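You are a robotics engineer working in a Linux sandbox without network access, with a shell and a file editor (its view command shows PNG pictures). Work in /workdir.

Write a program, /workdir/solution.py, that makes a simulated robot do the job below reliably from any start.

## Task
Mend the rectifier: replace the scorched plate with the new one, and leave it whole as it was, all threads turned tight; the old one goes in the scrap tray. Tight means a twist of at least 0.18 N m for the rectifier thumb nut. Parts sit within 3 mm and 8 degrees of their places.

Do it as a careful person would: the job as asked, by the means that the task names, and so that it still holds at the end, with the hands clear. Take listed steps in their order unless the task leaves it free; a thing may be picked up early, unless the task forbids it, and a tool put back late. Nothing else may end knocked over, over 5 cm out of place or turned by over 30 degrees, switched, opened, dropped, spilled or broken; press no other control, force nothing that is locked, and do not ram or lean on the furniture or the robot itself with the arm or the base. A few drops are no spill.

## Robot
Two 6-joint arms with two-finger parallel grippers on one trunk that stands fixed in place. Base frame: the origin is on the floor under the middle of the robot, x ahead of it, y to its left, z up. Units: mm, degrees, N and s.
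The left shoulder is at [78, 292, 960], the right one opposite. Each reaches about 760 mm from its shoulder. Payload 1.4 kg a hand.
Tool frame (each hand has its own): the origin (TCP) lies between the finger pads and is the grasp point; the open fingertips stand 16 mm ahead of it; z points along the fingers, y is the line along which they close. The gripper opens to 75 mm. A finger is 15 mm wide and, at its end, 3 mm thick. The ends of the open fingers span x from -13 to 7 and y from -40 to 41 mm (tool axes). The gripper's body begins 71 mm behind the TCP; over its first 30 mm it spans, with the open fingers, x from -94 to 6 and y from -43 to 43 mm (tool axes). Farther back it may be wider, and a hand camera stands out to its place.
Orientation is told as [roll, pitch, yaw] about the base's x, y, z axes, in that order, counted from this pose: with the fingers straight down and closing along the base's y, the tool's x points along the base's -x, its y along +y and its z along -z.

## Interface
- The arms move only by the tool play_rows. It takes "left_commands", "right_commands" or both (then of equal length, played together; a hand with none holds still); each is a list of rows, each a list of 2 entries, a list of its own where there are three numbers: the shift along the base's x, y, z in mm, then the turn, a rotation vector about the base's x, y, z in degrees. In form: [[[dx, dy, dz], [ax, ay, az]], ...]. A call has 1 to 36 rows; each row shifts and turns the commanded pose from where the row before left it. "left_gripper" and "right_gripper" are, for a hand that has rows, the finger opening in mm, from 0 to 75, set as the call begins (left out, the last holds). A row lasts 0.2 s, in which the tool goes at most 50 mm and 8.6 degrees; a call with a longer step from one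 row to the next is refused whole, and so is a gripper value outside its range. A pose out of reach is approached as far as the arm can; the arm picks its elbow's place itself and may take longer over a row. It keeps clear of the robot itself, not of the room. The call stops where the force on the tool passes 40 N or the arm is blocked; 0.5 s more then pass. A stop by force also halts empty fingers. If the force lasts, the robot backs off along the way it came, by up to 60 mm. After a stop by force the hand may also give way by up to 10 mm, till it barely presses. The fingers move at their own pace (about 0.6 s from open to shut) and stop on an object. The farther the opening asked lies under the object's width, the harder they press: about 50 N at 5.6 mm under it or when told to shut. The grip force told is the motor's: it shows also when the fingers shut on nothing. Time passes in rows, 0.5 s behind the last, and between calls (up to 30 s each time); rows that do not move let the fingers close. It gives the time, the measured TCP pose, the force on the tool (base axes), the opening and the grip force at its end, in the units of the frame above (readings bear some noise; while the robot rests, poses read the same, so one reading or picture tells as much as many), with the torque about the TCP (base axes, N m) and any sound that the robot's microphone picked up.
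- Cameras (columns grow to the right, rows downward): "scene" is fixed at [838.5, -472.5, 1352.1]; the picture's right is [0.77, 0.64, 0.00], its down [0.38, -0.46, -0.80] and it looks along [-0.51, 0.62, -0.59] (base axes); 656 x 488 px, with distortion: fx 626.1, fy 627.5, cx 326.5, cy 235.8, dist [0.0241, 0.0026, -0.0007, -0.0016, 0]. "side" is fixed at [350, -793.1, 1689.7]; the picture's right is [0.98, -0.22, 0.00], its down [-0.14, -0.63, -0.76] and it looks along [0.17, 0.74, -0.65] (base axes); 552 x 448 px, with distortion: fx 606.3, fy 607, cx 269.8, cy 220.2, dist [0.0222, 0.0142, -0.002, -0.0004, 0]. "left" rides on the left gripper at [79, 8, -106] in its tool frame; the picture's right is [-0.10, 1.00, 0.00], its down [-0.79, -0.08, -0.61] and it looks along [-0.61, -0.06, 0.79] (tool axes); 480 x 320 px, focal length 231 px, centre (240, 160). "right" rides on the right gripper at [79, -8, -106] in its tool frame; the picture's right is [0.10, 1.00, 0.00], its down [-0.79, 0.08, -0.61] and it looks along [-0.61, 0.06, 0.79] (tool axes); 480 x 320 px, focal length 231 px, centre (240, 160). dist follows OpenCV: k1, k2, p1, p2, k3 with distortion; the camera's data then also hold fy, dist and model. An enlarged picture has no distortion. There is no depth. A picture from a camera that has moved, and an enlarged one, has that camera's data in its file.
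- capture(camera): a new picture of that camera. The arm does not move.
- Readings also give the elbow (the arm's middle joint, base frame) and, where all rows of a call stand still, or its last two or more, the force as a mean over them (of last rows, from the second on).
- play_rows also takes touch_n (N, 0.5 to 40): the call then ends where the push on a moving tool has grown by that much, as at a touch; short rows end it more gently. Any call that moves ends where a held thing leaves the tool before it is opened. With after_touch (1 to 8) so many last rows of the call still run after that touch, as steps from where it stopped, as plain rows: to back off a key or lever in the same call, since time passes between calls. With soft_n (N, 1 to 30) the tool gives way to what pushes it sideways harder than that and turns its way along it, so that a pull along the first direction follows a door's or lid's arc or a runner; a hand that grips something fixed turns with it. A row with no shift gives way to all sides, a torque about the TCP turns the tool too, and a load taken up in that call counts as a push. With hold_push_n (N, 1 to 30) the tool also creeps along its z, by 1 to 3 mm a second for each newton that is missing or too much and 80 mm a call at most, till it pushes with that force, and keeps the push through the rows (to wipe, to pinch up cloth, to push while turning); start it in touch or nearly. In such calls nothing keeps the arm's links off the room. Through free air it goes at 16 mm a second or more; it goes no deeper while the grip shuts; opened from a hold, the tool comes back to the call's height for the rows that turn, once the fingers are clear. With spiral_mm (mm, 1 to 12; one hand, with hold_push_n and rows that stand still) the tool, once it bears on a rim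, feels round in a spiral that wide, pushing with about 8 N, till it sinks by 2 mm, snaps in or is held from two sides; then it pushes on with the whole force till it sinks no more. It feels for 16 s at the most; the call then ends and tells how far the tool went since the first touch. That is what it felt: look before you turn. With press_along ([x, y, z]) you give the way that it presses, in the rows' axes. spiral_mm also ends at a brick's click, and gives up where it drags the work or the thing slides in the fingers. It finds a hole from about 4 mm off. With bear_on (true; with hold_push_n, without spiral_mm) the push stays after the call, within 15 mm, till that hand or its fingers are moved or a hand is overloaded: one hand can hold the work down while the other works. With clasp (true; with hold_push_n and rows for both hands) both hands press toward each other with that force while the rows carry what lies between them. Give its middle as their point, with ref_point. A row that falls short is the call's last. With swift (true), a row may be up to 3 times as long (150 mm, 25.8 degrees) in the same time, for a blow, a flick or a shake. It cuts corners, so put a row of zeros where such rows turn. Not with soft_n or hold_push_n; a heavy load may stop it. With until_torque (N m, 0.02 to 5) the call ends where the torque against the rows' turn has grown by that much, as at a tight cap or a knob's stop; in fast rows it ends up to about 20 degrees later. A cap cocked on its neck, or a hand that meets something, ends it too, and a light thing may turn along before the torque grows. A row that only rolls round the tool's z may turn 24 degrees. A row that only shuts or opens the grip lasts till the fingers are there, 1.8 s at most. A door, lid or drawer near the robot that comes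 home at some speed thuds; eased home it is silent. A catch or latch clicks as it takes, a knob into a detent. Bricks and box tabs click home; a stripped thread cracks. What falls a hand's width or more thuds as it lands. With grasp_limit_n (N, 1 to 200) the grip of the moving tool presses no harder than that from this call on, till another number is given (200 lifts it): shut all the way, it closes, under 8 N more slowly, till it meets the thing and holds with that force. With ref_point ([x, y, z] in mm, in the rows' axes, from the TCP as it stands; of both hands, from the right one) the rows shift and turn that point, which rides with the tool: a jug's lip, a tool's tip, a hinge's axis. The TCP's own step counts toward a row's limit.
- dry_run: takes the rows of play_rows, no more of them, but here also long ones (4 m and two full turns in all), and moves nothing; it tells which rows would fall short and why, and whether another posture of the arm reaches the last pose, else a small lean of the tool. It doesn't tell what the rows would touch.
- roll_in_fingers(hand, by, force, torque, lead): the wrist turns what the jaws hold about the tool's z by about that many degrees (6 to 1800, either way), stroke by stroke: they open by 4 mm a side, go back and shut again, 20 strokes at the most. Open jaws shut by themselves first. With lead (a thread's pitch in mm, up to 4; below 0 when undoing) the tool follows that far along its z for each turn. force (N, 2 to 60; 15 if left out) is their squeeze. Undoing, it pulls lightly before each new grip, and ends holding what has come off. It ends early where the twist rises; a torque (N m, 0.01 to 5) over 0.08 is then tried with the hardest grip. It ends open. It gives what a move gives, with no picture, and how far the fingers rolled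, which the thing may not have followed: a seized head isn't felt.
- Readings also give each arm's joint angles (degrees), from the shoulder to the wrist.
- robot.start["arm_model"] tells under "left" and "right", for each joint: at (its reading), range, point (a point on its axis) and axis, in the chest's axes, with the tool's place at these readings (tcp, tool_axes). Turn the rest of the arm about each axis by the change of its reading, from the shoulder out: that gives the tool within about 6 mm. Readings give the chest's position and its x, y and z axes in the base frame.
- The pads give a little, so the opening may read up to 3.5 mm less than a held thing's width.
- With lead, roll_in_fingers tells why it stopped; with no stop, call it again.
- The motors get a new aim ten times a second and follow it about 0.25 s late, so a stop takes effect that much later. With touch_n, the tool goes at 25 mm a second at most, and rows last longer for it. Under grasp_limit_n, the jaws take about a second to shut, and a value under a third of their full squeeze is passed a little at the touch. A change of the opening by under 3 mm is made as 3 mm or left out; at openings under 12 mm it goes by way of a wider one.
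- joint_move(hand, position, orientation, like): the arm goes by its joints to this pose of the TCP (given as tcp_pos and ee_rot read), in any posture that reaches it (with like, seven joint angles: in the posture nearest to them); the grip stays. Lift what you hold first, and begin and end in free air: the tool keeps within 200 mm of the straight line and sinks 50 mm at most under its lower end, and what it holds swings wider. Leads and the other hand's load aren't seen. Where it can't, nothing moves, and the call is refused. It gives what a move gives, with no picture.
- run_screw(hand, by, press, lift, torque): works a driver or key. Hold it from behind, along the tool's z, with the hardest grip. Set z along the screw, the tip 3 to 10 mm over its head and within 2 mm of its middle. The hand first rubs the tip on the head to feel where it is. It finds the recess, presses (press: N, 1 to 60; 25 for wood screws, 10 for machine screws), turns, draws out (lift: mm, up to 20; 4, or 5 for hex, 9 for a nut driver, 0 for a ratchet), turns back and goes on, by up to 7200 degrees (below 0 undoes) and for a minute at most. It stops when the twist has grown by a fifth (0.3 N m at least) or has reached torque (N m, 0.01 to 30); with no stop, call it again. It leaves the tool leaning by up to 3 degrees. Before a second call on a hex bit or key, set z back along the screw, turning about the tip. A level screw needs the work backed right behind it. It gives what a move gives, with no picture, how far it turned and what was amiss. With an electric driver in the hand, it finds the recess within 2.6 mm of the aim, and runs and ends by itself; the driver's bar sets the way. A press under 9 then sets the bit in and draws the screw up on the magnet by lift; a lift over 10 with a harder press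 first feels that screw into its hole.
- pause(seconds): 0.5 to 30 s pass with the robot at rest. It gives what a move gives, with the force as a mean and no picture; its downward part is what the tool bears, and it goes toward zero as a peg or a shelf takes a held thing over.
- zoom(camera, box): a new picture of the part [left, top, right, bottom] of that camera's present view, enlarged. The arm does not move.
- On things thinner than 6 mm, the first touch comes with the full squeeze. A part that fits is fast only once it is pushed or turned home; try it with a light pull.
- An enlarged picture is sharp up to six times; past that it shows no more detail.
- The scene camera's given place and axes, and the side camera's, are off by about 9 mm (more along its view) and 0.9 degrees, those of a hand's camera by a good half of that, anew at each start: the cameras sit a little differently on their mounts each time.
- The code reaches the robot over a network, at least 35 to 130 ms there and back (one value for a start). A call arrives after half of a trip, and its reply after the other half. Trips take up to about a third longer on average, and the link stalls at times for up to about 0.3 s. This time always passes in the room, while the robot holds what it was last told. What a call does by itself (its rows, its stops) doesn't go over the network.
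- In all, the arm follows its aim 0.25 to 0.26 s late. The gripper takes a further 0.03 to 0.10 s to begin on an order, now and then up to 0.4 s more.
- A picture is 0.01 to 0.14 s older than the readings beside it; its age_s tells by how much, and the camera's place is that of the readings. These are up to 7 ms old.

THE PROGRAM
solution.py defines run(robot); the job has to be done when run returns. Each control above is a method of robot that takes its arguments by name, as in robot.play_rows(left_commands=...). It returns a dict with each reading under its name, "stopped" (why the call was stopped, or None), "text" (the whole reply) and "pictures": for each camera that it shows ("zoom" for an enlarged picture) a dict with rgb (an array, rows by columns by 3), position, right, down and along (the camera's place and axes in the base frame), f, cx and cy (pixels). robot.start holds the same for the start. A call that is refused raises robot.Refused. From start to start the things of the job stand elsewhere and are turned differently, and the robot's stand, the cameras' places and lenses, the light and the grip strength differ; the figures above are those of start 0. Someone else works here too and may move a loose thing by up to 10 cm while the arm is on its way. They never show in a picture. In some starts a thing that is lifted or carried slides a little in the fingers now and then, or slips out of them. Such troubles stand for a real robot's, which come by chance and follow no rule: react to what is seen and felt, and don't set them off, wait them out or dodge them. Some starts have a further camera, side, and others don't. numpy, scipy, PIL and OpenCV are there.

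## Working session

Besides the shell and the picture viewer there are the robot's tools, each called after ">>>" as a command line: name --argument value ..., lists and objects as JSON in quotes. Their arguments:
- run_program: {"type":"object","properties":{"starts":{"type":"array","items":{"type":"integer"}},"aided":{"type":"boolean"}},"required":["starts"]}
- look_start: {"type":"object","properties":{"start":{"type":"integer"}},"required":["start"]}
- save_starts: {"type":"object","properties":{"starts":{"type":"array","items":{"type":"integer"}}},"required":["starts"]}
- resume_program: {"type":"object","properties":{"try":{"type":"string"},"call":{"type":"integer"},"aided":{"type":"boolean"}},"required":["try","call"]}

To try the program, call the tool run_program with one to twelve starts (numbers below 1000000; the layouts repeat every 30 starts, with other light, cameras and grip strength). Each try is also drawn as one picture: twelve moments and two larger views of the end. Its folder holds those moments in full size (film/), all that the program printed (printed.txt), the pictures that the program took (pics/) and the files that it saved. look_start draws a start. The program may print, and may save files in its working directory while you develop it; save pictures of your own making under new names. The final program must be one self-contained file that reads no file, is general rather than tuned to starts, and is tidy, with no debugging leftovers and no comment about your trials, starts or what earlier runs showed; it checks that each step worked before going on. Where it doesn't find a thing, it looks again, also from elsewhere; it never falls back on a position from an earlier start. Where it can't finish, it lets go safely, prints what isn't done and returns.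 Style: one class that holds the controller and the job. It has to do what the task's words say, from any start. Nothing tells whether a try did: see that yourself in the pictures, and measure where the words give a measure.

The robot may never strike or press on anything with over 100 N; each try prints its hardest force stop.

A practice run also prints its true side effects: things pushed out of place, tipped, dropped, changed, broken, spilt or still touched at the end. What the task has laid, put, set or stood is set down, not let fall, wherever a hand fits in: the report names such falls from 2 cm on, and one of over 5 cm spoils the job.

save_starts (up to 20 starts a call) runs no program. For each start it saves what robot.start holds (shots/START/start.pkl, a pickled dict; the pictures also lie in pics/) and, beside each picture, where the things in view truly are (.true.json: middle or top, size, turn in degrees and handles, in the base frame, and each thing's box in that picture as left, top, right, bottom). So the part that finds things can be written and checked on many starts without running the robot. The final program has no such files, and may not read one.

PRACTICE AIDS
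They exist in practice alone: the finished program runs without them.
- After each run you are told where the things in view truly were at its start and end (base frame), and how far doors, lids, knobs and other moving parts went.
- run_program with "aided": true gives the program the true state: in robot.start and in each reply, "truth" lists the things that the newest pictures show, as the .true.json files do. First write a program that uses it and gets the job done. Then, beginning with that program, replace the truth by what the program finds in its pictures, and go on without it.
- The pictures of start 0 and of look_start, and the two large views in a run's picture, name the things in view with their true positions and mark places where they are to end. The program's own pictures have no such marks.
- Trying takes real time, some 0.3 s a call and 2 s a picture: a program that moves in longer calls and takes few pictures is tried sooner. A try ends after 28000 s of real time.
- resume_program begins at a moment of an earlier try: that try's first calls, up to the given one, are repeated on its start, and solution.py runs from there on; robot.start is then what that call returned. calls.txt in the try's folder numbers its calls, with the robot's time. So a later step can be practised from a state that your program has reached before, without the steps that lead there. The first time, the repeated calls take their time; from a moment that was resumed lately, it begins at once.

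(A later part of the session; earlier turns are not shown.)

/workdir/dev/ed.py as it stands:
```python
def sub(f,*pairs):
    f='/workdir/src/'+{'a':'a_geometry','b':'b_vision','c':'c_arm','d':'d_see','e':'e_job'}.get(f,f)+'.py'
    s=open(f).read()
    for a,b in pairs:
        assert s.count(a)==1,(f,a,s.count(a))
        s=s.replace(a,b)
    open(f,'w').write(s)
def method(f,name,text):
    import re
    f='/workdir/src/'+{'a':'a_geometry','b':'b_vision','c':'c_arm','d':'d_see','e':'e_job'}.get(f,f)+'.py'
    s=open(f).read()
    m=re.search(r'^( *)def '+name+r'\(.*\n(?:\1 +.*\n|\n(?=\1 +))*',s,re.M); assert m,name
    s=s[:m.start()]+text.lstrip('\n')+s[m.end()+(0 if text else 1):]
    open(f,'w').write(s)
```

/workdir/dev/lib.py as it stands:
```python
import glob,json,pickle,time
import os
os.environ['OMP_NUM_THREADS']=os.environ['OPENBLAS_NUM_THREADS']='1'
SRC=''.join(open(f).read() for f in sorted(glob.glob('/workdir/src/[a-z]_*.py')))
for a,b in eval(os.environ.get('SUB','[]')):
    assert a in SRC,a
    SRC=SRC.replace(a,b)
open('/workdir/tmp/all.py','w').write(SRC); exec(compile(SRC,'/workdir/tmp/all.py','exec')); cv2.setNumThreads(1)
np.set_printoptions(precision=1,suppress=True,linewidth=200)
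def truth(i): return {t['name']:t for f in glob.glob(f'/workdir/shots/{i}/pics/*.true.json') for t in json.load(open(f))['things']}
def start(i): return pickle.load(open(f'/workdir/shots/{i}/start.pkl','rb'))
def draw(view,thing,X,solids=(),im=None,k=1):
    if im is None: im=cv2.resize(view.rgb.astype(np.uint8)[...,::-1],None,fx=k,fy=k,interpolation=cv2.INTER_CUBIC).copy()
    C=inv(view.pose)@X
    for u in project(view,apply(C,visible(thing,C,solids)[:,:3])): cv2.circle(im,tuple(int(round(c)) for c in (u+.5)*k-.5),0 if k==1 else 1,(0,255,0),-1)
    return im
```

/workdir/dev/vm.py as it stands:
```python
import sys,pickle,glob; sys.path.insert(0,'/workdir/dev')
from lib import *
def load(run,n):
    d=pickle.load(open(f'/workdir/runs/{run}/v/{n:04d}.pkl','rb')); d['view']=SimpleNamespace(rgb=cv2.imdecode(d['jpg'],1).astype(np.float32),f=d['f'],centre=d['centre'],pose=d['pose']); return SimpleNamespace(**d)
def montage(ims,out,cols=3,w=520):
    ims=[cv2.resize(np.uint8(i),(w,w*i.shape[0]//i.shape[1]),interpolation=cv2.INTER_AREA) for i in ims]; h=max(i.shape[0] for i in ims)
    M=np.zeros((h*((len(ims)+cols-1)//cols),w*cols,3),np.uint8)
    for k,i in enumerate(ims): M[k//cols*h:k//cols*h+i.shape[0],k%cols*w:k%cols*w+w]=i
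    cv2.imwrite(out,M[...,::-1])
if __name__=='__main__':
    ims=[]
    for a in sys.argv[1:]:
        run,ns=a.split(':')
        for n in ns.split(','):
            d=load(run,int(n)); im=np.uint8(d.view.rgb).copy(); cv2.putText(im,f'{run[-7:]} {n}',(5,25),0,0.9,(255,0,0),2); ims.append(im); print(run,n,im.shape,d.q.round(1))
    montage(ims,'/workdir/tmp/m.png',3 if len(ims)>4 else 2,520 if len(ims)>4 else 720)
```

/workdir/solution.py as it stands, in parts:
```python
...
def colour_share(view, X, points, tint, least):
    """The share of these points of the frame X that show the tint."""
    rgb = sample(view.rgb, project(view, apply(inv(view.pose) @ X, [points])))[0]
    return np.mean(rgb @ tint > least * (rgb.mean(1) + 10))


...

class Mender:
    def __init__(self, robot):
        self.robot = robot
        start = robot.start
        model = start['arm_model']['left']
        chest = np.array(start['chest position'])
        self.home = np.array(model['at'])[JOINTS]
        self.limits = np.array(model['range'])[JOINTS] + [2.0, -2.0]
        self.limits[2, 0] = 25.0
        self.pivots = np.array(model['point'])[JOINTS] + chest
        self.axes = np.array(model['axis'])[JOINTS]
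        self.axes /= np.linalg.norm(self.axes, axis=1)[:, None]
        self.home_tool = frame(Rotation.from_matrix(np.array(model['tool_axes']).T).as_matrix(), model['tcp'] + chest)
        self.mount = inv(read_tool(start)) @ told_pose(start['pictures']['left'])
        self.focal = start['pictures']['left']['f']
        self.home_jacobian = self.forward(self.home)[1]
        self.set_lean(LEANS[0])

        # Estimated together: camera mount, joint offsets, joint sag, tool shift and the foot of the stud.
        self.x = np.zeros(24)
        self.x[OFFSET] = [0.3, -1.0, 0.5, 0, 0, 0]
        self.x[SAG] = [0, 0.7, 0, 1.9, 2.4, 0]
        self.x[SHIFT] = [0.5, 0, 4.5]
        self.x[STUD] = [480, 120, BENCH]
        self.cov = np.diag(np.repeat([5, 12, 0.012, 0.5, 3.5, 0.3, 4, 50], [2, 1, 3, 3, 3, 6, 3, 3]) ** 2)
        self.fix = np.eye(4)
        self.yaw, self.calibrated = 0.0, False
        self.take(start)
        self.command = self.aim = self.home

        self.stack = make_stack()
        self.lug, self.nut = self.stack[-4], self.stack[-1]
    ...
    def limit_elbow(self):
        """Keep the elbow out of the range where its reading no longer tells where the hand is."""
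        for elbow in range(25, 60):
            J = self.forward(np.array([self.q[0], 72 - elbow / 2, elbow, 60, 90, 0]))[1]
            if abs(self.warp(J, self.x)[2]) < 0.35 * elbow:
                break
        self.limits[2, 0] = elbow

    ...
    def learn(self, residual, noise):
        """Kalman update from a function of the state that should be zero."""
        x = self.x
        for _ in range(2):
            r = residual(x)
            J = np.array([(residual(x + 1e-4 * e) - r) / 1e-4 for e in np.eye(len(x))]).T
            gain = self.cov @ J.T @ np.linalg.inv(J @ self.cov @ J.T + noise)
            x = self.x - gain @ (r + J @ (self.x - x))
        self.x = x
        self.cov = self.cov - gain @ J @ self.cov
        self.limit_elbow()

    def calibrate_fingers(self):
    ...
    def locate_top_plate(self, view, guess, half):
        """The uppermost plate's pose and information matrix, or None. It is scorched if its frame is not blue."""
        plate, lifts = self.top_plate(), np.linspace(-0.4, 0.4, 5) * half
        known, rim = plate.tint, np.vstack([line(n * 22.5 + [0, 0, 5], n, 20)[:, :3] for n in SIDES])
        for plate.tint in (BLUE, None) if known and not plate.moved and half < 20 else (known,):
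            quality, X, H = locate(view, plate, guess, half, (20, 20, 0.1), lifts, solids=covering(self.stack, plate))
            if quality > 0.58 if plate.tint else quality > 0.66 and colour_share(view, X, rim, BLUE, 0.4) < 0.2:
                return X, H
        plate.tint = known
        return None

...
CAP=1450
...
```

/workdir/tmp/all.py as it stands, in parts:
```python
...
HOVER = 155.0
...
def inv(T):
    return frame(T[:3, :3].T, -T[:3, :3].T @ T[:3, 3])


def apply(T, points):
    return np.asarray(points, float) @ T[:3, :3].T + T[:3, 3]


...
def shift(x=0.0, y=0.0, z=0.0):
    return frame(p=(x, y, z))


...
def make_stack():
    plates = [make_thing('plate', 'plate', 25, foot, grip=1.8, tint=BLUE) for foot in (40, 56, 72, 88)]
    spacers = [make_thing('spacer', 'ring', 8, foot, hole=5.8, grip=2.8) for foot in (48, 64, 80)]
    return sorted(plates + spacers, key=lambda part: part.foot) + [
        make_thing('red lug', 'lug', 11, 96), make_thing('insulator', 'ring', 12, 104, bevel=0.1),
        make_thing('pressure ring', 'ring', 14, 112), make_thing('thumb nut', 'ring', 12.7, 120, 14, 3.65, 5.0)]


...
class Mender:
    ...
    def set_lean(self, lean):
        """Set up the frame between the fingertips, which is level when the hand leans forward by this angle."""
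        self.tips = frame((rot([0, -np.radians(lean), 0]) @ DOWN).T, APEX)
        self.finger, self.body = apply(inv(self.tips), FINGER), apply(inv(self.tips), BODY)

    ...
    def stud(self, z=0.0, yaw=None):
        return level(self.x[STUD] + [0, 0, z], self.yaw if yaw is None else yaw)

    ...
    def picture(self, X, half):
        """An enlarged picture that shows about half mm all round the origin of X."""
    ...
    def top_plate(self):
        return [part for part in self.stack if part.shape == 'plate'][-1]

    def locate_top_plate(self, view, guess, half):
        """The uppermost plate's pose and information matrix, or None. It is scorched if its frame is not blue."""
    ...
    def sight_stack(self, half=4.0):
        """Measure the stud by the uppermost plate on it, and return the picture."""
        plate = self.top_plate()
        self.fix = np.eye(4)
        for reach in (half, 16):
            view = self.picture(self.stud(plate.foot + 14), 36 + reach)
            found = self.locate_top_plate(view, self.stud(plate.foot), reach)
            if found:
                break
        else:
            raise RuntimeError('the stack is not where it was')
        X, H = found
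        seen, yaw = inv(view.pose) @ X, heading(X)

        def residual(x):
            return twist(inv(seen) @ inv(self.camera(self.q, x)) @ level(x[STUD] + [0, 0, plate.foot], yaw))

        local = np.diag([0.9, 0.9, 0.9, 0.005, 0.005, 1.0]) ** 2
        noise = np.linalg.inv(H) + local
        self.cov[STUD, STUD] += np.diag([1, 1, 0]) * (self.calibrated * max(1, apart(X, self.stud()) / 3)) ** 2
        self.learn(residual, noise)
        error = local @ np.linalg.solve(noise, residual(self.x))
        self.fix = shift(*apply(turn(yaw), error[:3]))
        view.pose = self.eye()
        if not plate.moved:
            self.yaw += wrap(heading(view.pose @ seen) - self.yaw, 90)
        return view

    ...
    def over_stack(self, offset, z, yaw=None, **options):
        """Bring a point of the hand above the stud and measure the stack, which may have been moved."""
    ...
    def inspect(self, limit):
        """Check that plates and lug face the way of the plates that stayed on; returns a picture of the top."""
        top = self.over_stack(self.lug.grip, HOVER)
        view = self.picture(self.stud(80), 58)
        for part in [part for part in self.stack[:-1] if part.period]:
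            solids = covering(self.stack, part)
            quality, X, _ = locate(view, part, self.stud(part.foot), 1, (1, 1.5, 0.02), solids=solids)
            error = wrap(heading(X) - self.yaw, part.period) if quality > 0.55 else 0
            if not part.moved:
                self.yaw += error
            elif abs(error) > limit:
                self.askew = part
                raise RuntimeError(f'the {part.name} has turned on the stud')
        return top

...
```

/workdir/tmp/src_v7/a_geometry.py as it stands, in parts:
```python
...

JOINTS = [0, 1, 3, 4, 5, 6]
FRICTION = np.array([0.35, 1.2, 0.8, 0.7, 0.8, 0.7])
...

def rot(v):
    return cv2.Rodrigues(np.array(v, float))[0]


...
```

View /workdir/tmp/m.png

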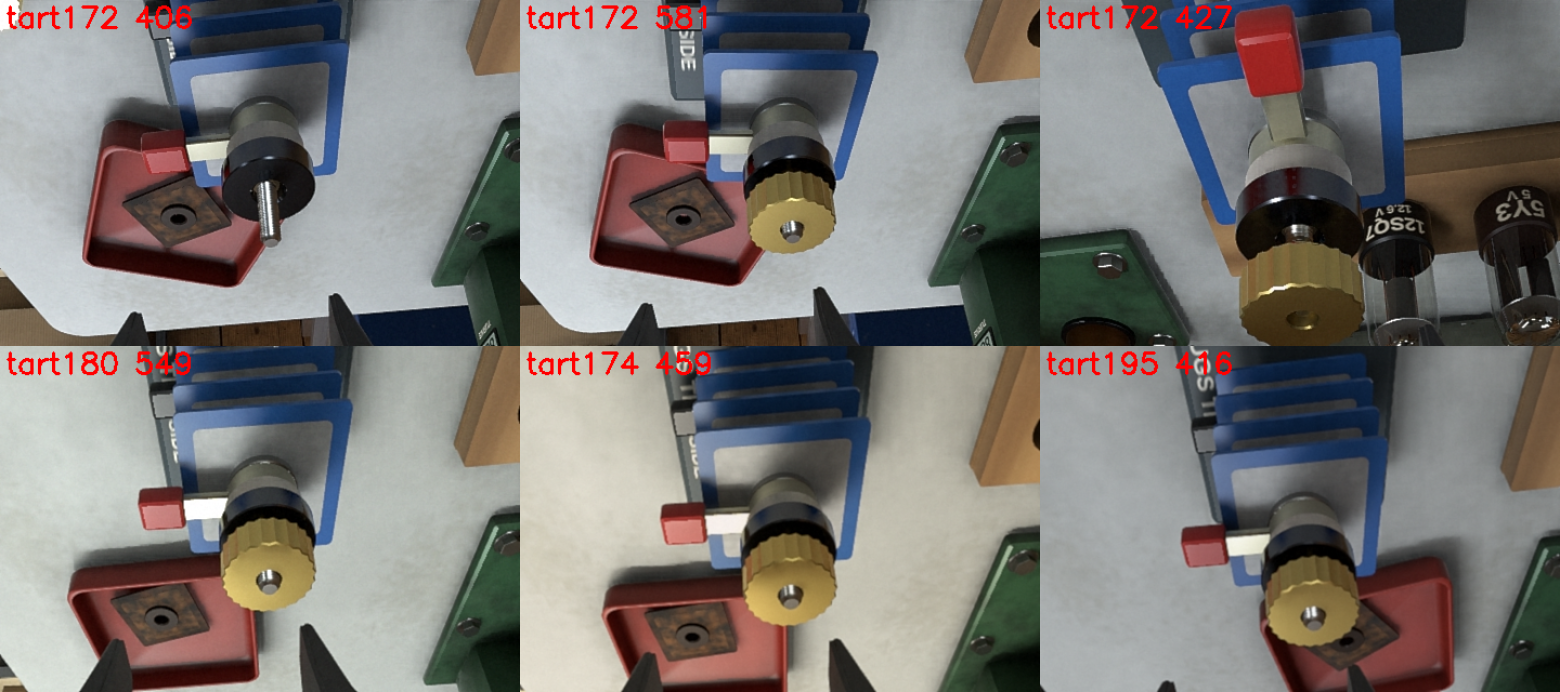

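View /workdir/runs/038_start163/film.png

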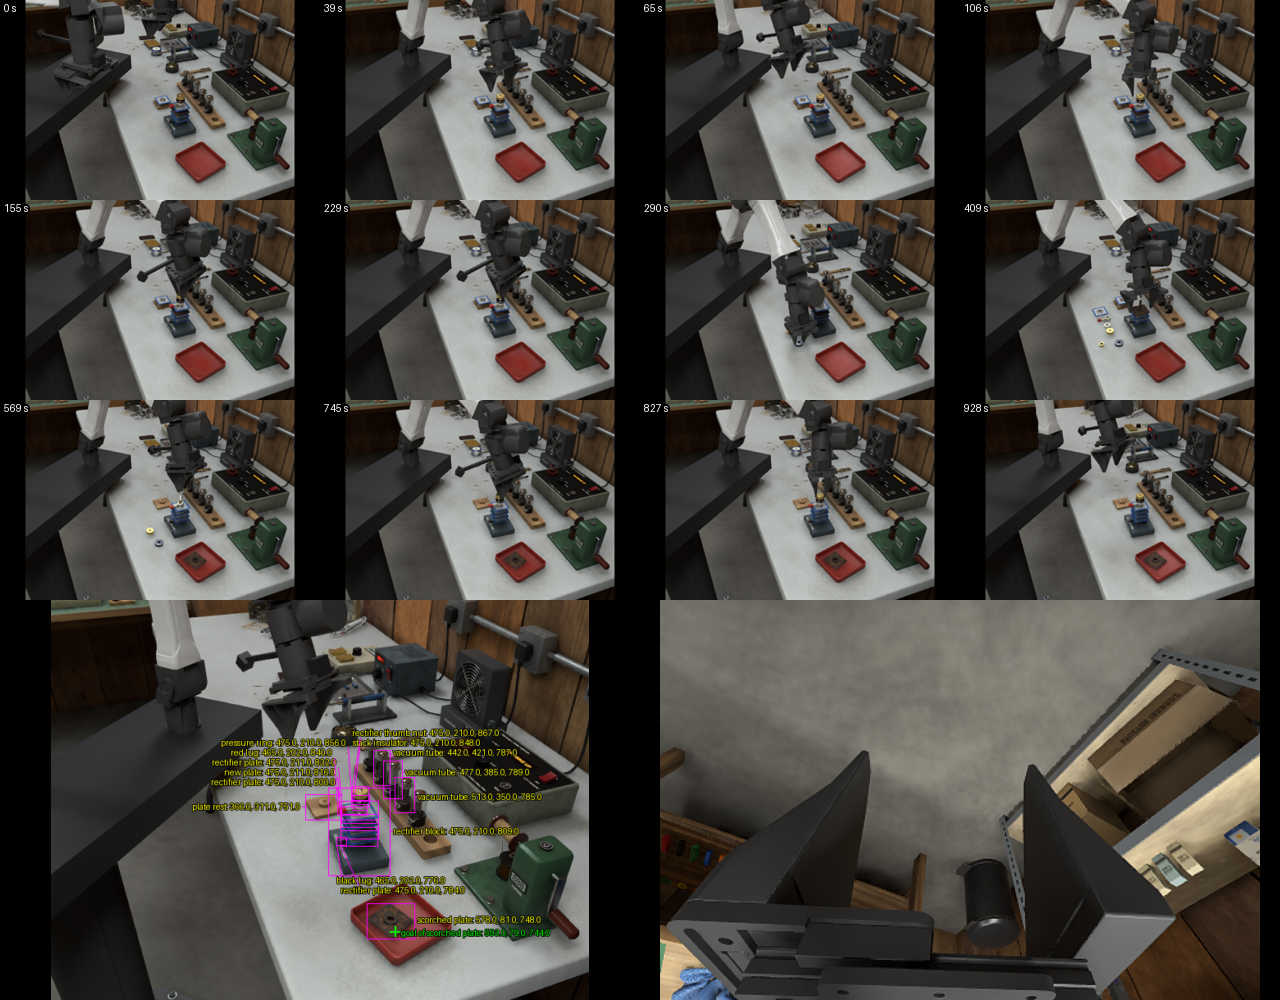

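```bash
cd /workdir && ls runs/038_start163 | head -30; ls runs/038_start163/film
```

```text
calls.txt
ck109.pkl
ck122.pkl
ck133.pkl
ck145.pkl
ck156.pkl
ck167.pkl
ck182.pkl
ck200.pkl
ck217.pkl
ck234.pkl
ck250.pkl
ck265.pkl
ck280.pkl
ck283.pkl
ck297.pkl
ck421.pkl
ck43.pkl
film
film.png
pics
plays.txt
printed.txt
solution.py
v
00_0s.png
01_39s.png
02_65s.png
03_106s.png
04_155s.png
05_229s.png
06_290s.png
07_409s.png
08_569s.png
09_745s.png
10_827s.png
11_928s.png
```

```bash
cd /workdir && cat > tmp/v1.py <<'EOF'
import sys; sys.path.insert(0,'/workdir/dev')
from lib import *
m=Mender(SimpleNamespace(start=start(22),Refused=KeyError))
for lean in (20,26,29,35):
    m.set_lean(lean)
    for back in (0,20,35,50):
        F=shift(-back,0,HOVER)@m.lug.grip
        C=F@inv(m.tips)@m.mount
        P=apply(inv(C),[[-25,-25,43],[-25,25,43],[-25,25,59],[25,25,93],[0,-36,104],[13,0,134]])
        print(lean,back,([240,160]+231*P[:,:2]/P[:,2:]).round().astype(int).tolist(), 'elev',np.degrees(np.arctan2(C[2,3]-60,-25-C[0,3])).round(), 'dist',np.linalg.norm(C[:3,3]-[0,0,90]).round())
EOF
python tmp/v1.py; grep -h 'insp plate 40\|insp plate 56' runs/038_*/printed.txt | awk '{print $5,$7}' | sort | uniq -c | awk '{printf "%s:%s(%s) ",$2,$3,$1}'
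```

```text
20 0 [[219, 9], [282, 2], [285, 12], [286, 94], [209, 86], [260, 124]] elev 64.0 dist 194.0
20 20 [[223, 34], [280, 27], [283, 38], [284, 111], [214, 106], [261, 140]] elev 59.0 dist 206.0
20 35 [[225, 50], [279, 44], [282, 54], [283, 122], [217, 118], [261, 151]] elev 56.0 dist 216.0
20 50 [[228, 64], [279, 59], [281, 69], [282, 131], [220, 129], [261, 160]] elev 53.0 dist 227.0
26 0 [[217, -6], [283, -14], [286, -2], [286, 86], [208, 80], [260, 120]] elev 60.0 dist 190.0
26 20 [[221, 20], [281, 13], [284, 26], [284, 102], [213, 99], [260, 135]] elev 56.0 dist 203.0
26 35 [[224, 37], [280, 30], [282, 43], [283, 112], [216, 110], [260, 144]] elev 52.0 dist 214.0
26 50 [[226, 51], [279, 45], [281, 57], [282, 121], [219, 120], [261, 152]] elev 49.0 dist 225.0
29 0 [[215, -14], [284, -22], [287, -8], [286, 81], [207, 77], [260, 118]] elev 58.0 dist 187.0
29 20 [[220, 13], [282, 6], [284, 19], [284, 97], [212, 95], [260, 132]] elev 54.0 dist 202.0
29 35 [[222, 30], [280, 23], [283, 37], [283, 107], [216, 106], [260, 141]] elev 50.0 dist 213.0
29 50 [[225, 45], [279, 39], [281, 51], [281, 116], [219, 116], [260, 148]] elev 48.0 dist 224.0
35 0 [[212, -30], [286, -40], [289, -22], [287, 73], [205, 71], [260, 114]] elev 55.0 dist 183.0
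35 20 [[217, -2], [283, -10], [286, 6], [284, 88], [211, 88], [260, 126]] elev 50.0 dist 198.0
35 35 [[220, 16], [281, 9], [284, 24], [282, 97], [214, 99], [260, 134]] elev 47.0 dist 210.0
35 50 [[223, 31], [280, 25], [282, 39], [281, 105], [217, 108], [260, 140]] elev 44.0 dist 222.0
40:q=0.05(1) 40:q=0.06(1) 40:q=0.11(1) 40:q=0.13(1) 40:q=0.16(1) 40:q=0.22(1) 40:q=0.26(1) 40:q=0.64(2) 40:q=0.65(1) 40:q=0.75(1) 40:q=0.76(1) 40:q=0.84(1) 40:q=0.87(2) 40:q=0.88(2) 40:q=0.89(2) 40:q=0.90(4) 40:q=0.93(1) 56:q=0.06(1) 56:q=0.10(1) 56:q=0.79(1) 56:q=0.84(1) 56:q=0.85(1) 56:q=0.86(6) 56:q=0.87(5) 56:q=0.88(3) 56:q=0.89(3) 56:q=0.90(1) 56:q=0.91(1) 
```

```bash
cd /workdir && python - <<'EOF'
import sys; sys.path.insert(0,'/workdir/dev')
from ed import *
sub('e',("top = self.over_stack(self.lug.grip, HOVER)","top = self.over_stack(shift(-40) @ self.lug.grip, HOVER)"))
sub('d',("view = self.picture(self.stud(plate.foot + 14), 36 + reach)","view = self.picture(self.stud(plate.foot + 18), 39 + reach)"))
EOF
grep -n -B12 -A28 '^Trouble' runs/038_start190/printed.txt | cut -c1-200
```

```text
98- 134  306.5   bring pressure ring park
99- 134  306.5     take_off pressure ring
100- 136  311.1       stack [477.9  64.4 741.5] d [ 0.1 -0.1  0. ] fix [-0.1  0.   0.8] yaw -44.1 (-1, 0, 1) q=0.93
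101- 136  311.1       < see_on_stud view pressure ring -> S[  0.    0.  111.5]y0 
102- 138  314.0       stack [478.2  64.  741.5] d [ 0.3 -0.3  0. ] fix [-0.2  0.2  0.7] yaw -44.2 (-1, 0, 1) q=0.93
103- 142  323.6       < settle S[ -3.5  -2.  113.5]y30 (1.6,2.0,1.3) -> None tip S[ -3.2  -2.  112.9]y30 gap 50.3 F [-0.3, -0.5, 0.5] T -0.02
104- 143  325.3       < grasp pressure ring S[  0.    0.  111.5]y30 G[-4.  0.  2.]y0p0 -> None tip S[ -3.1  -1.9 113.1]y30 gap 25.9 F [-0.4, -0.7, 0.4] T 0.02
105- 144  327.7       !! play_rows stopped in row 10 (left hand): the held thing left the tool; the commanded pose is now the measured one []
106- 144  327.7       XX lift_off  RuntimeError('stopped in row 10 (left hand): the held thing left the tool; the commanded pose is now the measured one') tip S[ -2.1  -1.7 145.1]y30 gap 20.0 F [1.7, 
107- 144  327.7     XX take_off pressure ring RuntimeError('stopped in row 10 (left hand): the held thing left the tool; the commanded pose is now the measured one') tip S[ -2.1  -1.7 145.1]y30 gap 20
108- 144  327.7   XX bring pressure ring park RuntimeError('stopped in row 10 (left hand): the held thing left the tool; the commanded pose is now the measured one') tip S[ -2.1  -1.7 145.1]y30 gap 20
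109- 144  327.7 XX take_apart  RuntimeError('stopped in row 10 (left hand): the held thing left the tool; the commanded pose is now the measured one') tip S[ -2.1  -1.7 145.1]y30 gap 20.0 F [1.7, -0.5
110:Trouble: stopped in row 10 (left hand): the held thing left the tool; the commanded pose is now the measured one
111- 144  327.7 recover 
112- 144  327.7   let_go 
113- 145  328.8     < release  -> None tip S[ -2.1  -1.7 144.1]y30 gap 50.0 F [0.3, -0.4, -0.7] T 0.0
114- 147  330.8   < see_on_stud view pressure ring -> S[  0.    0.  111.5]y0 
115- 147  330.8 take_apart 
116- 147  330.8   bring pressure ring park
117- 147  330.8     take_off pressure ring
118- 149  333.4       stack [478.3  64.2 741.4] d [ 0.1  0.1 -0.2] fix [-0.1 -0.  -0.2] yaw -44.2 (-1, 0, 1) q=0.94
119- 149  333.4       < see_on_stud view pressure ring -> S[  0.    0.  111.6]y-0 
120- 151  336.6       stack [478.3  63.9 741.4] d [-0.  -0.2 -0. ] fix [0.  0.1 0.3] yaw -44.2 (-1, 0, 1) q=0.93
121- 153  341.7       < settle S[ -3.5  -2.  113.5]y30 (1.6,2.0,1.3) -> None tip S[ -4.5  -2.1 114.3]y30 gap 50.0 F [-0.4, 1.5, 0.0] T 0.02
122- 154  343.3       < grasp pressure ring S[  0.    0.  111.5]y30 G[-4.  0.  2.]y0p0 -> None tip S[ -4.6  -1.8 114.5]y30 gap 25.1 F [-0.9, 1.4, 0.3] T 0.02
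123- 155  346.0       < lift_off  -> None tip S[ -5.6  -2.4 143.8]y30 gap 25.1 F [1.8, -0.9, -0.3] T -0.01
124- 155  346.0     park pressure ring
125- 156  348.4       !! play_rows stopped in row 5 (left hand): the held thing left the tool; the commanded pose is now the measured one []
126- 156  348.4     XX park pressure ring RuntimeError('stopped in row 5 (left hand): the held thing left the tool; the commanded pose is now the measured one') tip S[-19.1 -28.6 154. ]y23 gap 20.9 F 
127- 156  348.4   XX bring pressure ring park RuntimeError('stopped in row 5 (left hand): the held thing left the tool; the commanded pose is now the measured one') tip S[-19.1 -28.6 154. ]y23 gap 20.
128- 156  348.4 XX take_apart  RuntimeError('stopped in row 5 (left hand): the held thing left the tool; the commanded pose is now the measured one') tip S[-19.1 -28.6 154. ]y23 gap 20.9 F [-0.5, -0.2
129:Trouble: stopped in row 5 (left hand): the held thing left the tool; the commanded pose is now the measured one
130- 156  348.4 recover 
131- 156  348.4   let_go 
132- 157  349.9     < release  -> None tip S[-19.1 -28.6 154. ]y23 gap 49.8 F [0.1, 0.7, 0.0] T 0.04
133- 159  351.6   < see_on_stud view pressure ring -> S[  0.   0. 111.]y-0 
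134- 159  351.6 take_apart 
135- 159  351.6   bring pressure ring park
136- 159  351.6     take_off pressure ring
137- 161  354.2       stack [478.3  64.4 741.4] d [ 0.1  0.5 -0. ] fix [-0.1 -0.3  0.7] yaw -44.1 (-1, 0, 1) q=0.93
138- 161  354.2       < see_on_stud view pressure ring -> S[  0.    0.  111.5]y-0 
139- 163  357.3       stack [478.6  64.6 741.4] d [0.3 0.1 0. ] fix [-0.1 -0.1  0.6] yaw -44.0 (-1, 0, 1) q=0.92
140- 167  366.9       < settle S[ -3.5  -2.  113.5]y30 (1.6,2.0,1.3) -> None tip S[ -2.5  -2.5 113.4]y30 gap 49.8 F [-1.3, -0.2, -0.1] T -0.01
141- 168  368.0       < grasp pressure ring S[  0.    0.  111.5]y30 G[-4.  0.  2.]y0p0 -> None tip S[ -2.4  -2.6 113.6]y30 gap 25.1 F [0.0, -0.3, 0.0] T 0.0
142- 169  370.6       < lift_off  -> None tip S[ -3.9  -2.  144.3]y30 gap 25.1 F [0.6, -1.2, -0.6] T 0.01
143- 169  370.6     park pressure ring
144- 171  376.5       < release  -> None tip S[ -62.5 -104.1    3.7]y0 gap 50.0 F [-0.2, 0.8, 0.8] T 0.01
145- 173  378.2       bench pressure ring 12 True S[ -59.4 -104.2    0. ]y0 -> S[ -59.5 -103.     2. ]y0 q=0.81
146- 173  378.2   bring insulator park
147- 173  378.2     take_off insulator
148- 175  382.7       stack [478.1  64.9 741.4] d [-0.5  0.4  0. ] fix [ 0.2 -0.2  0.8] yaw -44.2 (-1, 0, 1) q=0.94
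149- 175  382.7       < see_on_stud view insulator -> S[  0.    0.  104.3]y-0 
150- 177  386.0       stack [478.4  64.8 741.4] d [ 0.3 -0.1 -0. ] fix [-0.2  0.1  0.2] yaw -44.1 (-1, 0, 1) q=0.93
151- 179  390.3       < grasp insulator S[  0.    0.  103.5]y30 G[-4.  0.  2.]y0p0 -> None tip S[ -3.4  -2.1 106. ]y30 gap 22.1 F [0.7, -0.4, 1.1] T 0.01
152- 180  393.2       < lift_off  -> None tip S[ -2.6  -2.3 146. ]y30 gap 22.1 F [0.4, -0.7, -0.3] T -0.02
153- 180  393.2     park insulator
154- 182  398.9       < release  -> None tip S[-102.3  -87.8    3.7]y1 gap 46.1 F [0.4, -0.4, 1.3] T 0.02
155- 184  400.6       bench insulator 12 True S[-98.4 -87.9   0. ]y1 -> S[-97.6 -87.2   1. ]y1 q=0.82
156- 184  400.6   bring red lug park
157- 184  400.6     take_off red lug
```

```bash
cd /workdir; grep -l 'held thing left' runs/0[2-3]*/printed.txt
```

```text
runs/024_start43/printed.txt
runs/027_start70/printed.txt
runs/027_start77/printed.txt
runs/031_start107/printed.txt
runs/031_start117/printed.txt
runs/031_start90/printed.txt
runs/032_start141/printed.txt
runs/033_start163/printed.txt
runs/038_start190/printed.txt
```

```bash
cd /workdir
python - <<'EOF'
import sys; sys.path.insert(0,'/workdir/dev')
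from ed import *
s=open('/workdir/src/a_geometry.py').read()
a=s.index('JOINTS = ['); b=s.index('def rot(v)')
s=s[:a]+'''# The arm (mm, degrees). Arrays list the moving joints from the shoulder to the wrist.
JOINTS = [0, 1, 3, 4, 5, 6]
FRICTION = np.array([0.35, 1.2, 0.8, 0.7, 0.8, 0.7])
RUN_UP = np.array([0.4, -0.7, 1.2, -0.7, 0.9, 0.8])
LEANS = (20, 23, 26, 29, 32, 35)
DOWN = np.diag([-1.0, 1.0, -1.0])
STAND_FRONT, STAND_TOP = 170.0, 885.0

# The parts of the estimated state: camera mount, joint offsets, joint sag, tool shift and the foot of the stud.
MOUNT, OFFSET, SAG, SHIFT, STUD = slice(0, 6), slice(6, 12), slice(12, 18), slice(18, 21), slice(21, 24)

# The work. The search begins in the middle of the arm's working area; other heights count from the bench.
BENCH = 740.0
WORKING_AREA = (480.0, 120.0, BENCH)
BLOCK, BLOCK_TOP = (50, 40), 24.0
REST_TOP, TRAY_FLOOR = 16.0, 4.0
STUD_TIP, THREAD = 137.0, 6.0
BLUE, RED = (-1, 0, 1), (1, -1, 0)
SIDES = np.array([[1., 0, 0], [0, 1, 0], [-1, 0, 0], [0, -1, 0]])

HOVER = 155.0                           # height of the fingertips for a look at the stack
MARGINS = ((12, 50), (8, 40), (4, 30))  # room round a parked part and bend of the elbow there, the best first
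NUT_ROOM = (2.5, 2.5, 2.2)              # how near the fingertips have to be before they shut on the nut
PRESS = 12.0                            # how far below the nut the hand aims to hold the block down
TWIST = 0.37                            # N m read at a nut that is well past 0.18, the joints' friction included


'''+s[b:]
open('/workdir/src/a_geometry.py','w').write(s)
sub('c',("""        # Estimated together: camera mount, joint offsets, joint sag, tool shift and the foot of the stud.
""",""),("self.x[STUD] = [480, 120, BENCH]","self.x[STUD] = WORKING_AREA"),
("""class Mender:
""",'''class Mender:
    """Controller and job. Poses are 4 x 4 matrices in the base frame; a step that fails raises RuntimeError."""

'''))
sub('d',("""        self.limit_elbow()
""","""        if not self.calibrated:
            self.limit_elbow()
"""),("""        for plate.tint in (BLUE, None) if known and not plate.moved and half < 20 else (known,):
""","""        for tint in (BLUE, None) if known and not plate.moved and half < 20 else (known,):
            plate.tint = tint
"""),("if quality > 0.58 if plate.tint else quality > 0.66 and colour_share(view, X, rim, BLUE, 0.4) < 0.2:",
"if quality > (0.58 if tint else 0.66) and (tint or colour_share(view, X, rim, BLUE, 0.4) < 0.2):"))
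EOF
cat src/[a-z]_*.py > solution.py && python -m py_compile solution.py && awk 'length>120' solution.py; python -m pyflakes solution.py 2>/dev/null; timeout 200 python tmp/t.py '[22,4]' 0 -7; cp solution.py tmp/final_v8.py
```

```text
22 lim 46 lean 26 v3 n769 [   0 -120] | [   0 -104][ -40 -104][-88 -88][  40 -128][-144  -96][ -80 -144] tray tilt 8 z 7 j4 45 | 0 0 0 0 0 0 0 arc 100 12s
 4 lim 47 lean 26 v3 n707 [-72 -96] | [ -16 -104][ -56 -104][-96 -80][  24 -104][-152  -96][ -96 -136] tray tilt 14 z 11 j4 54 | 0 0 0 0 0 0 0 arc 105 16s
```

```bash
cd /workdir && grep -n 'stack \[' runs/038_start195/printed.txt | grep None | head -3; cat > tmp/v2.py <<'EOF'
import sys; sys.path.insert(0,'/workdir/dev')
from lib import *
from vm import load
import re
m=Mender(SimpleNamespace(start=start(15),Refused=KeyError))
n=[int(l.split()[0]) for l in open('/workdir/runs/038_start195/printed.txt') if 'stack [' in l and 'None' in l][0]
for k,top in ((n,5),(415,7)):
    d=load('038_start195',k); m.stack=make_stack()[:top if top==5 else 11]; p=m.top_plate()
    r=m.locate_top_plate(d.view,d.stud@shift(z=p.foot),4); print(k,p.foot,p.tint,r and (inv(d.stud)@r[0])[:3,3])
EOF
python tmp/v2.py
```

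```text
123: 163  381.1       stack [548.  207.6 741.9] d [-1.5 -0.2 -0.4] fix [ 0.6  0.2 -1.3] yaw -46.4 None q=0.85
125: 165  385.8       stack [547.4 207.2 742. ] d [-0.6 -0.4  0.1] fix [ 0.3  0.2 -1.1] yaw -45.5 None q=0.84
135: 176  409.9       stack [548.9 207.1 742.3] d [ 1.5 -0.   0.3] fix [-0.6 -0.   0.9] yaw -44.9 None q=0.91
163 72 None [ 0.4 -1.1 71.8]
415 88 (-1, 0, 1) [-1.3  0.9 88.6]
```

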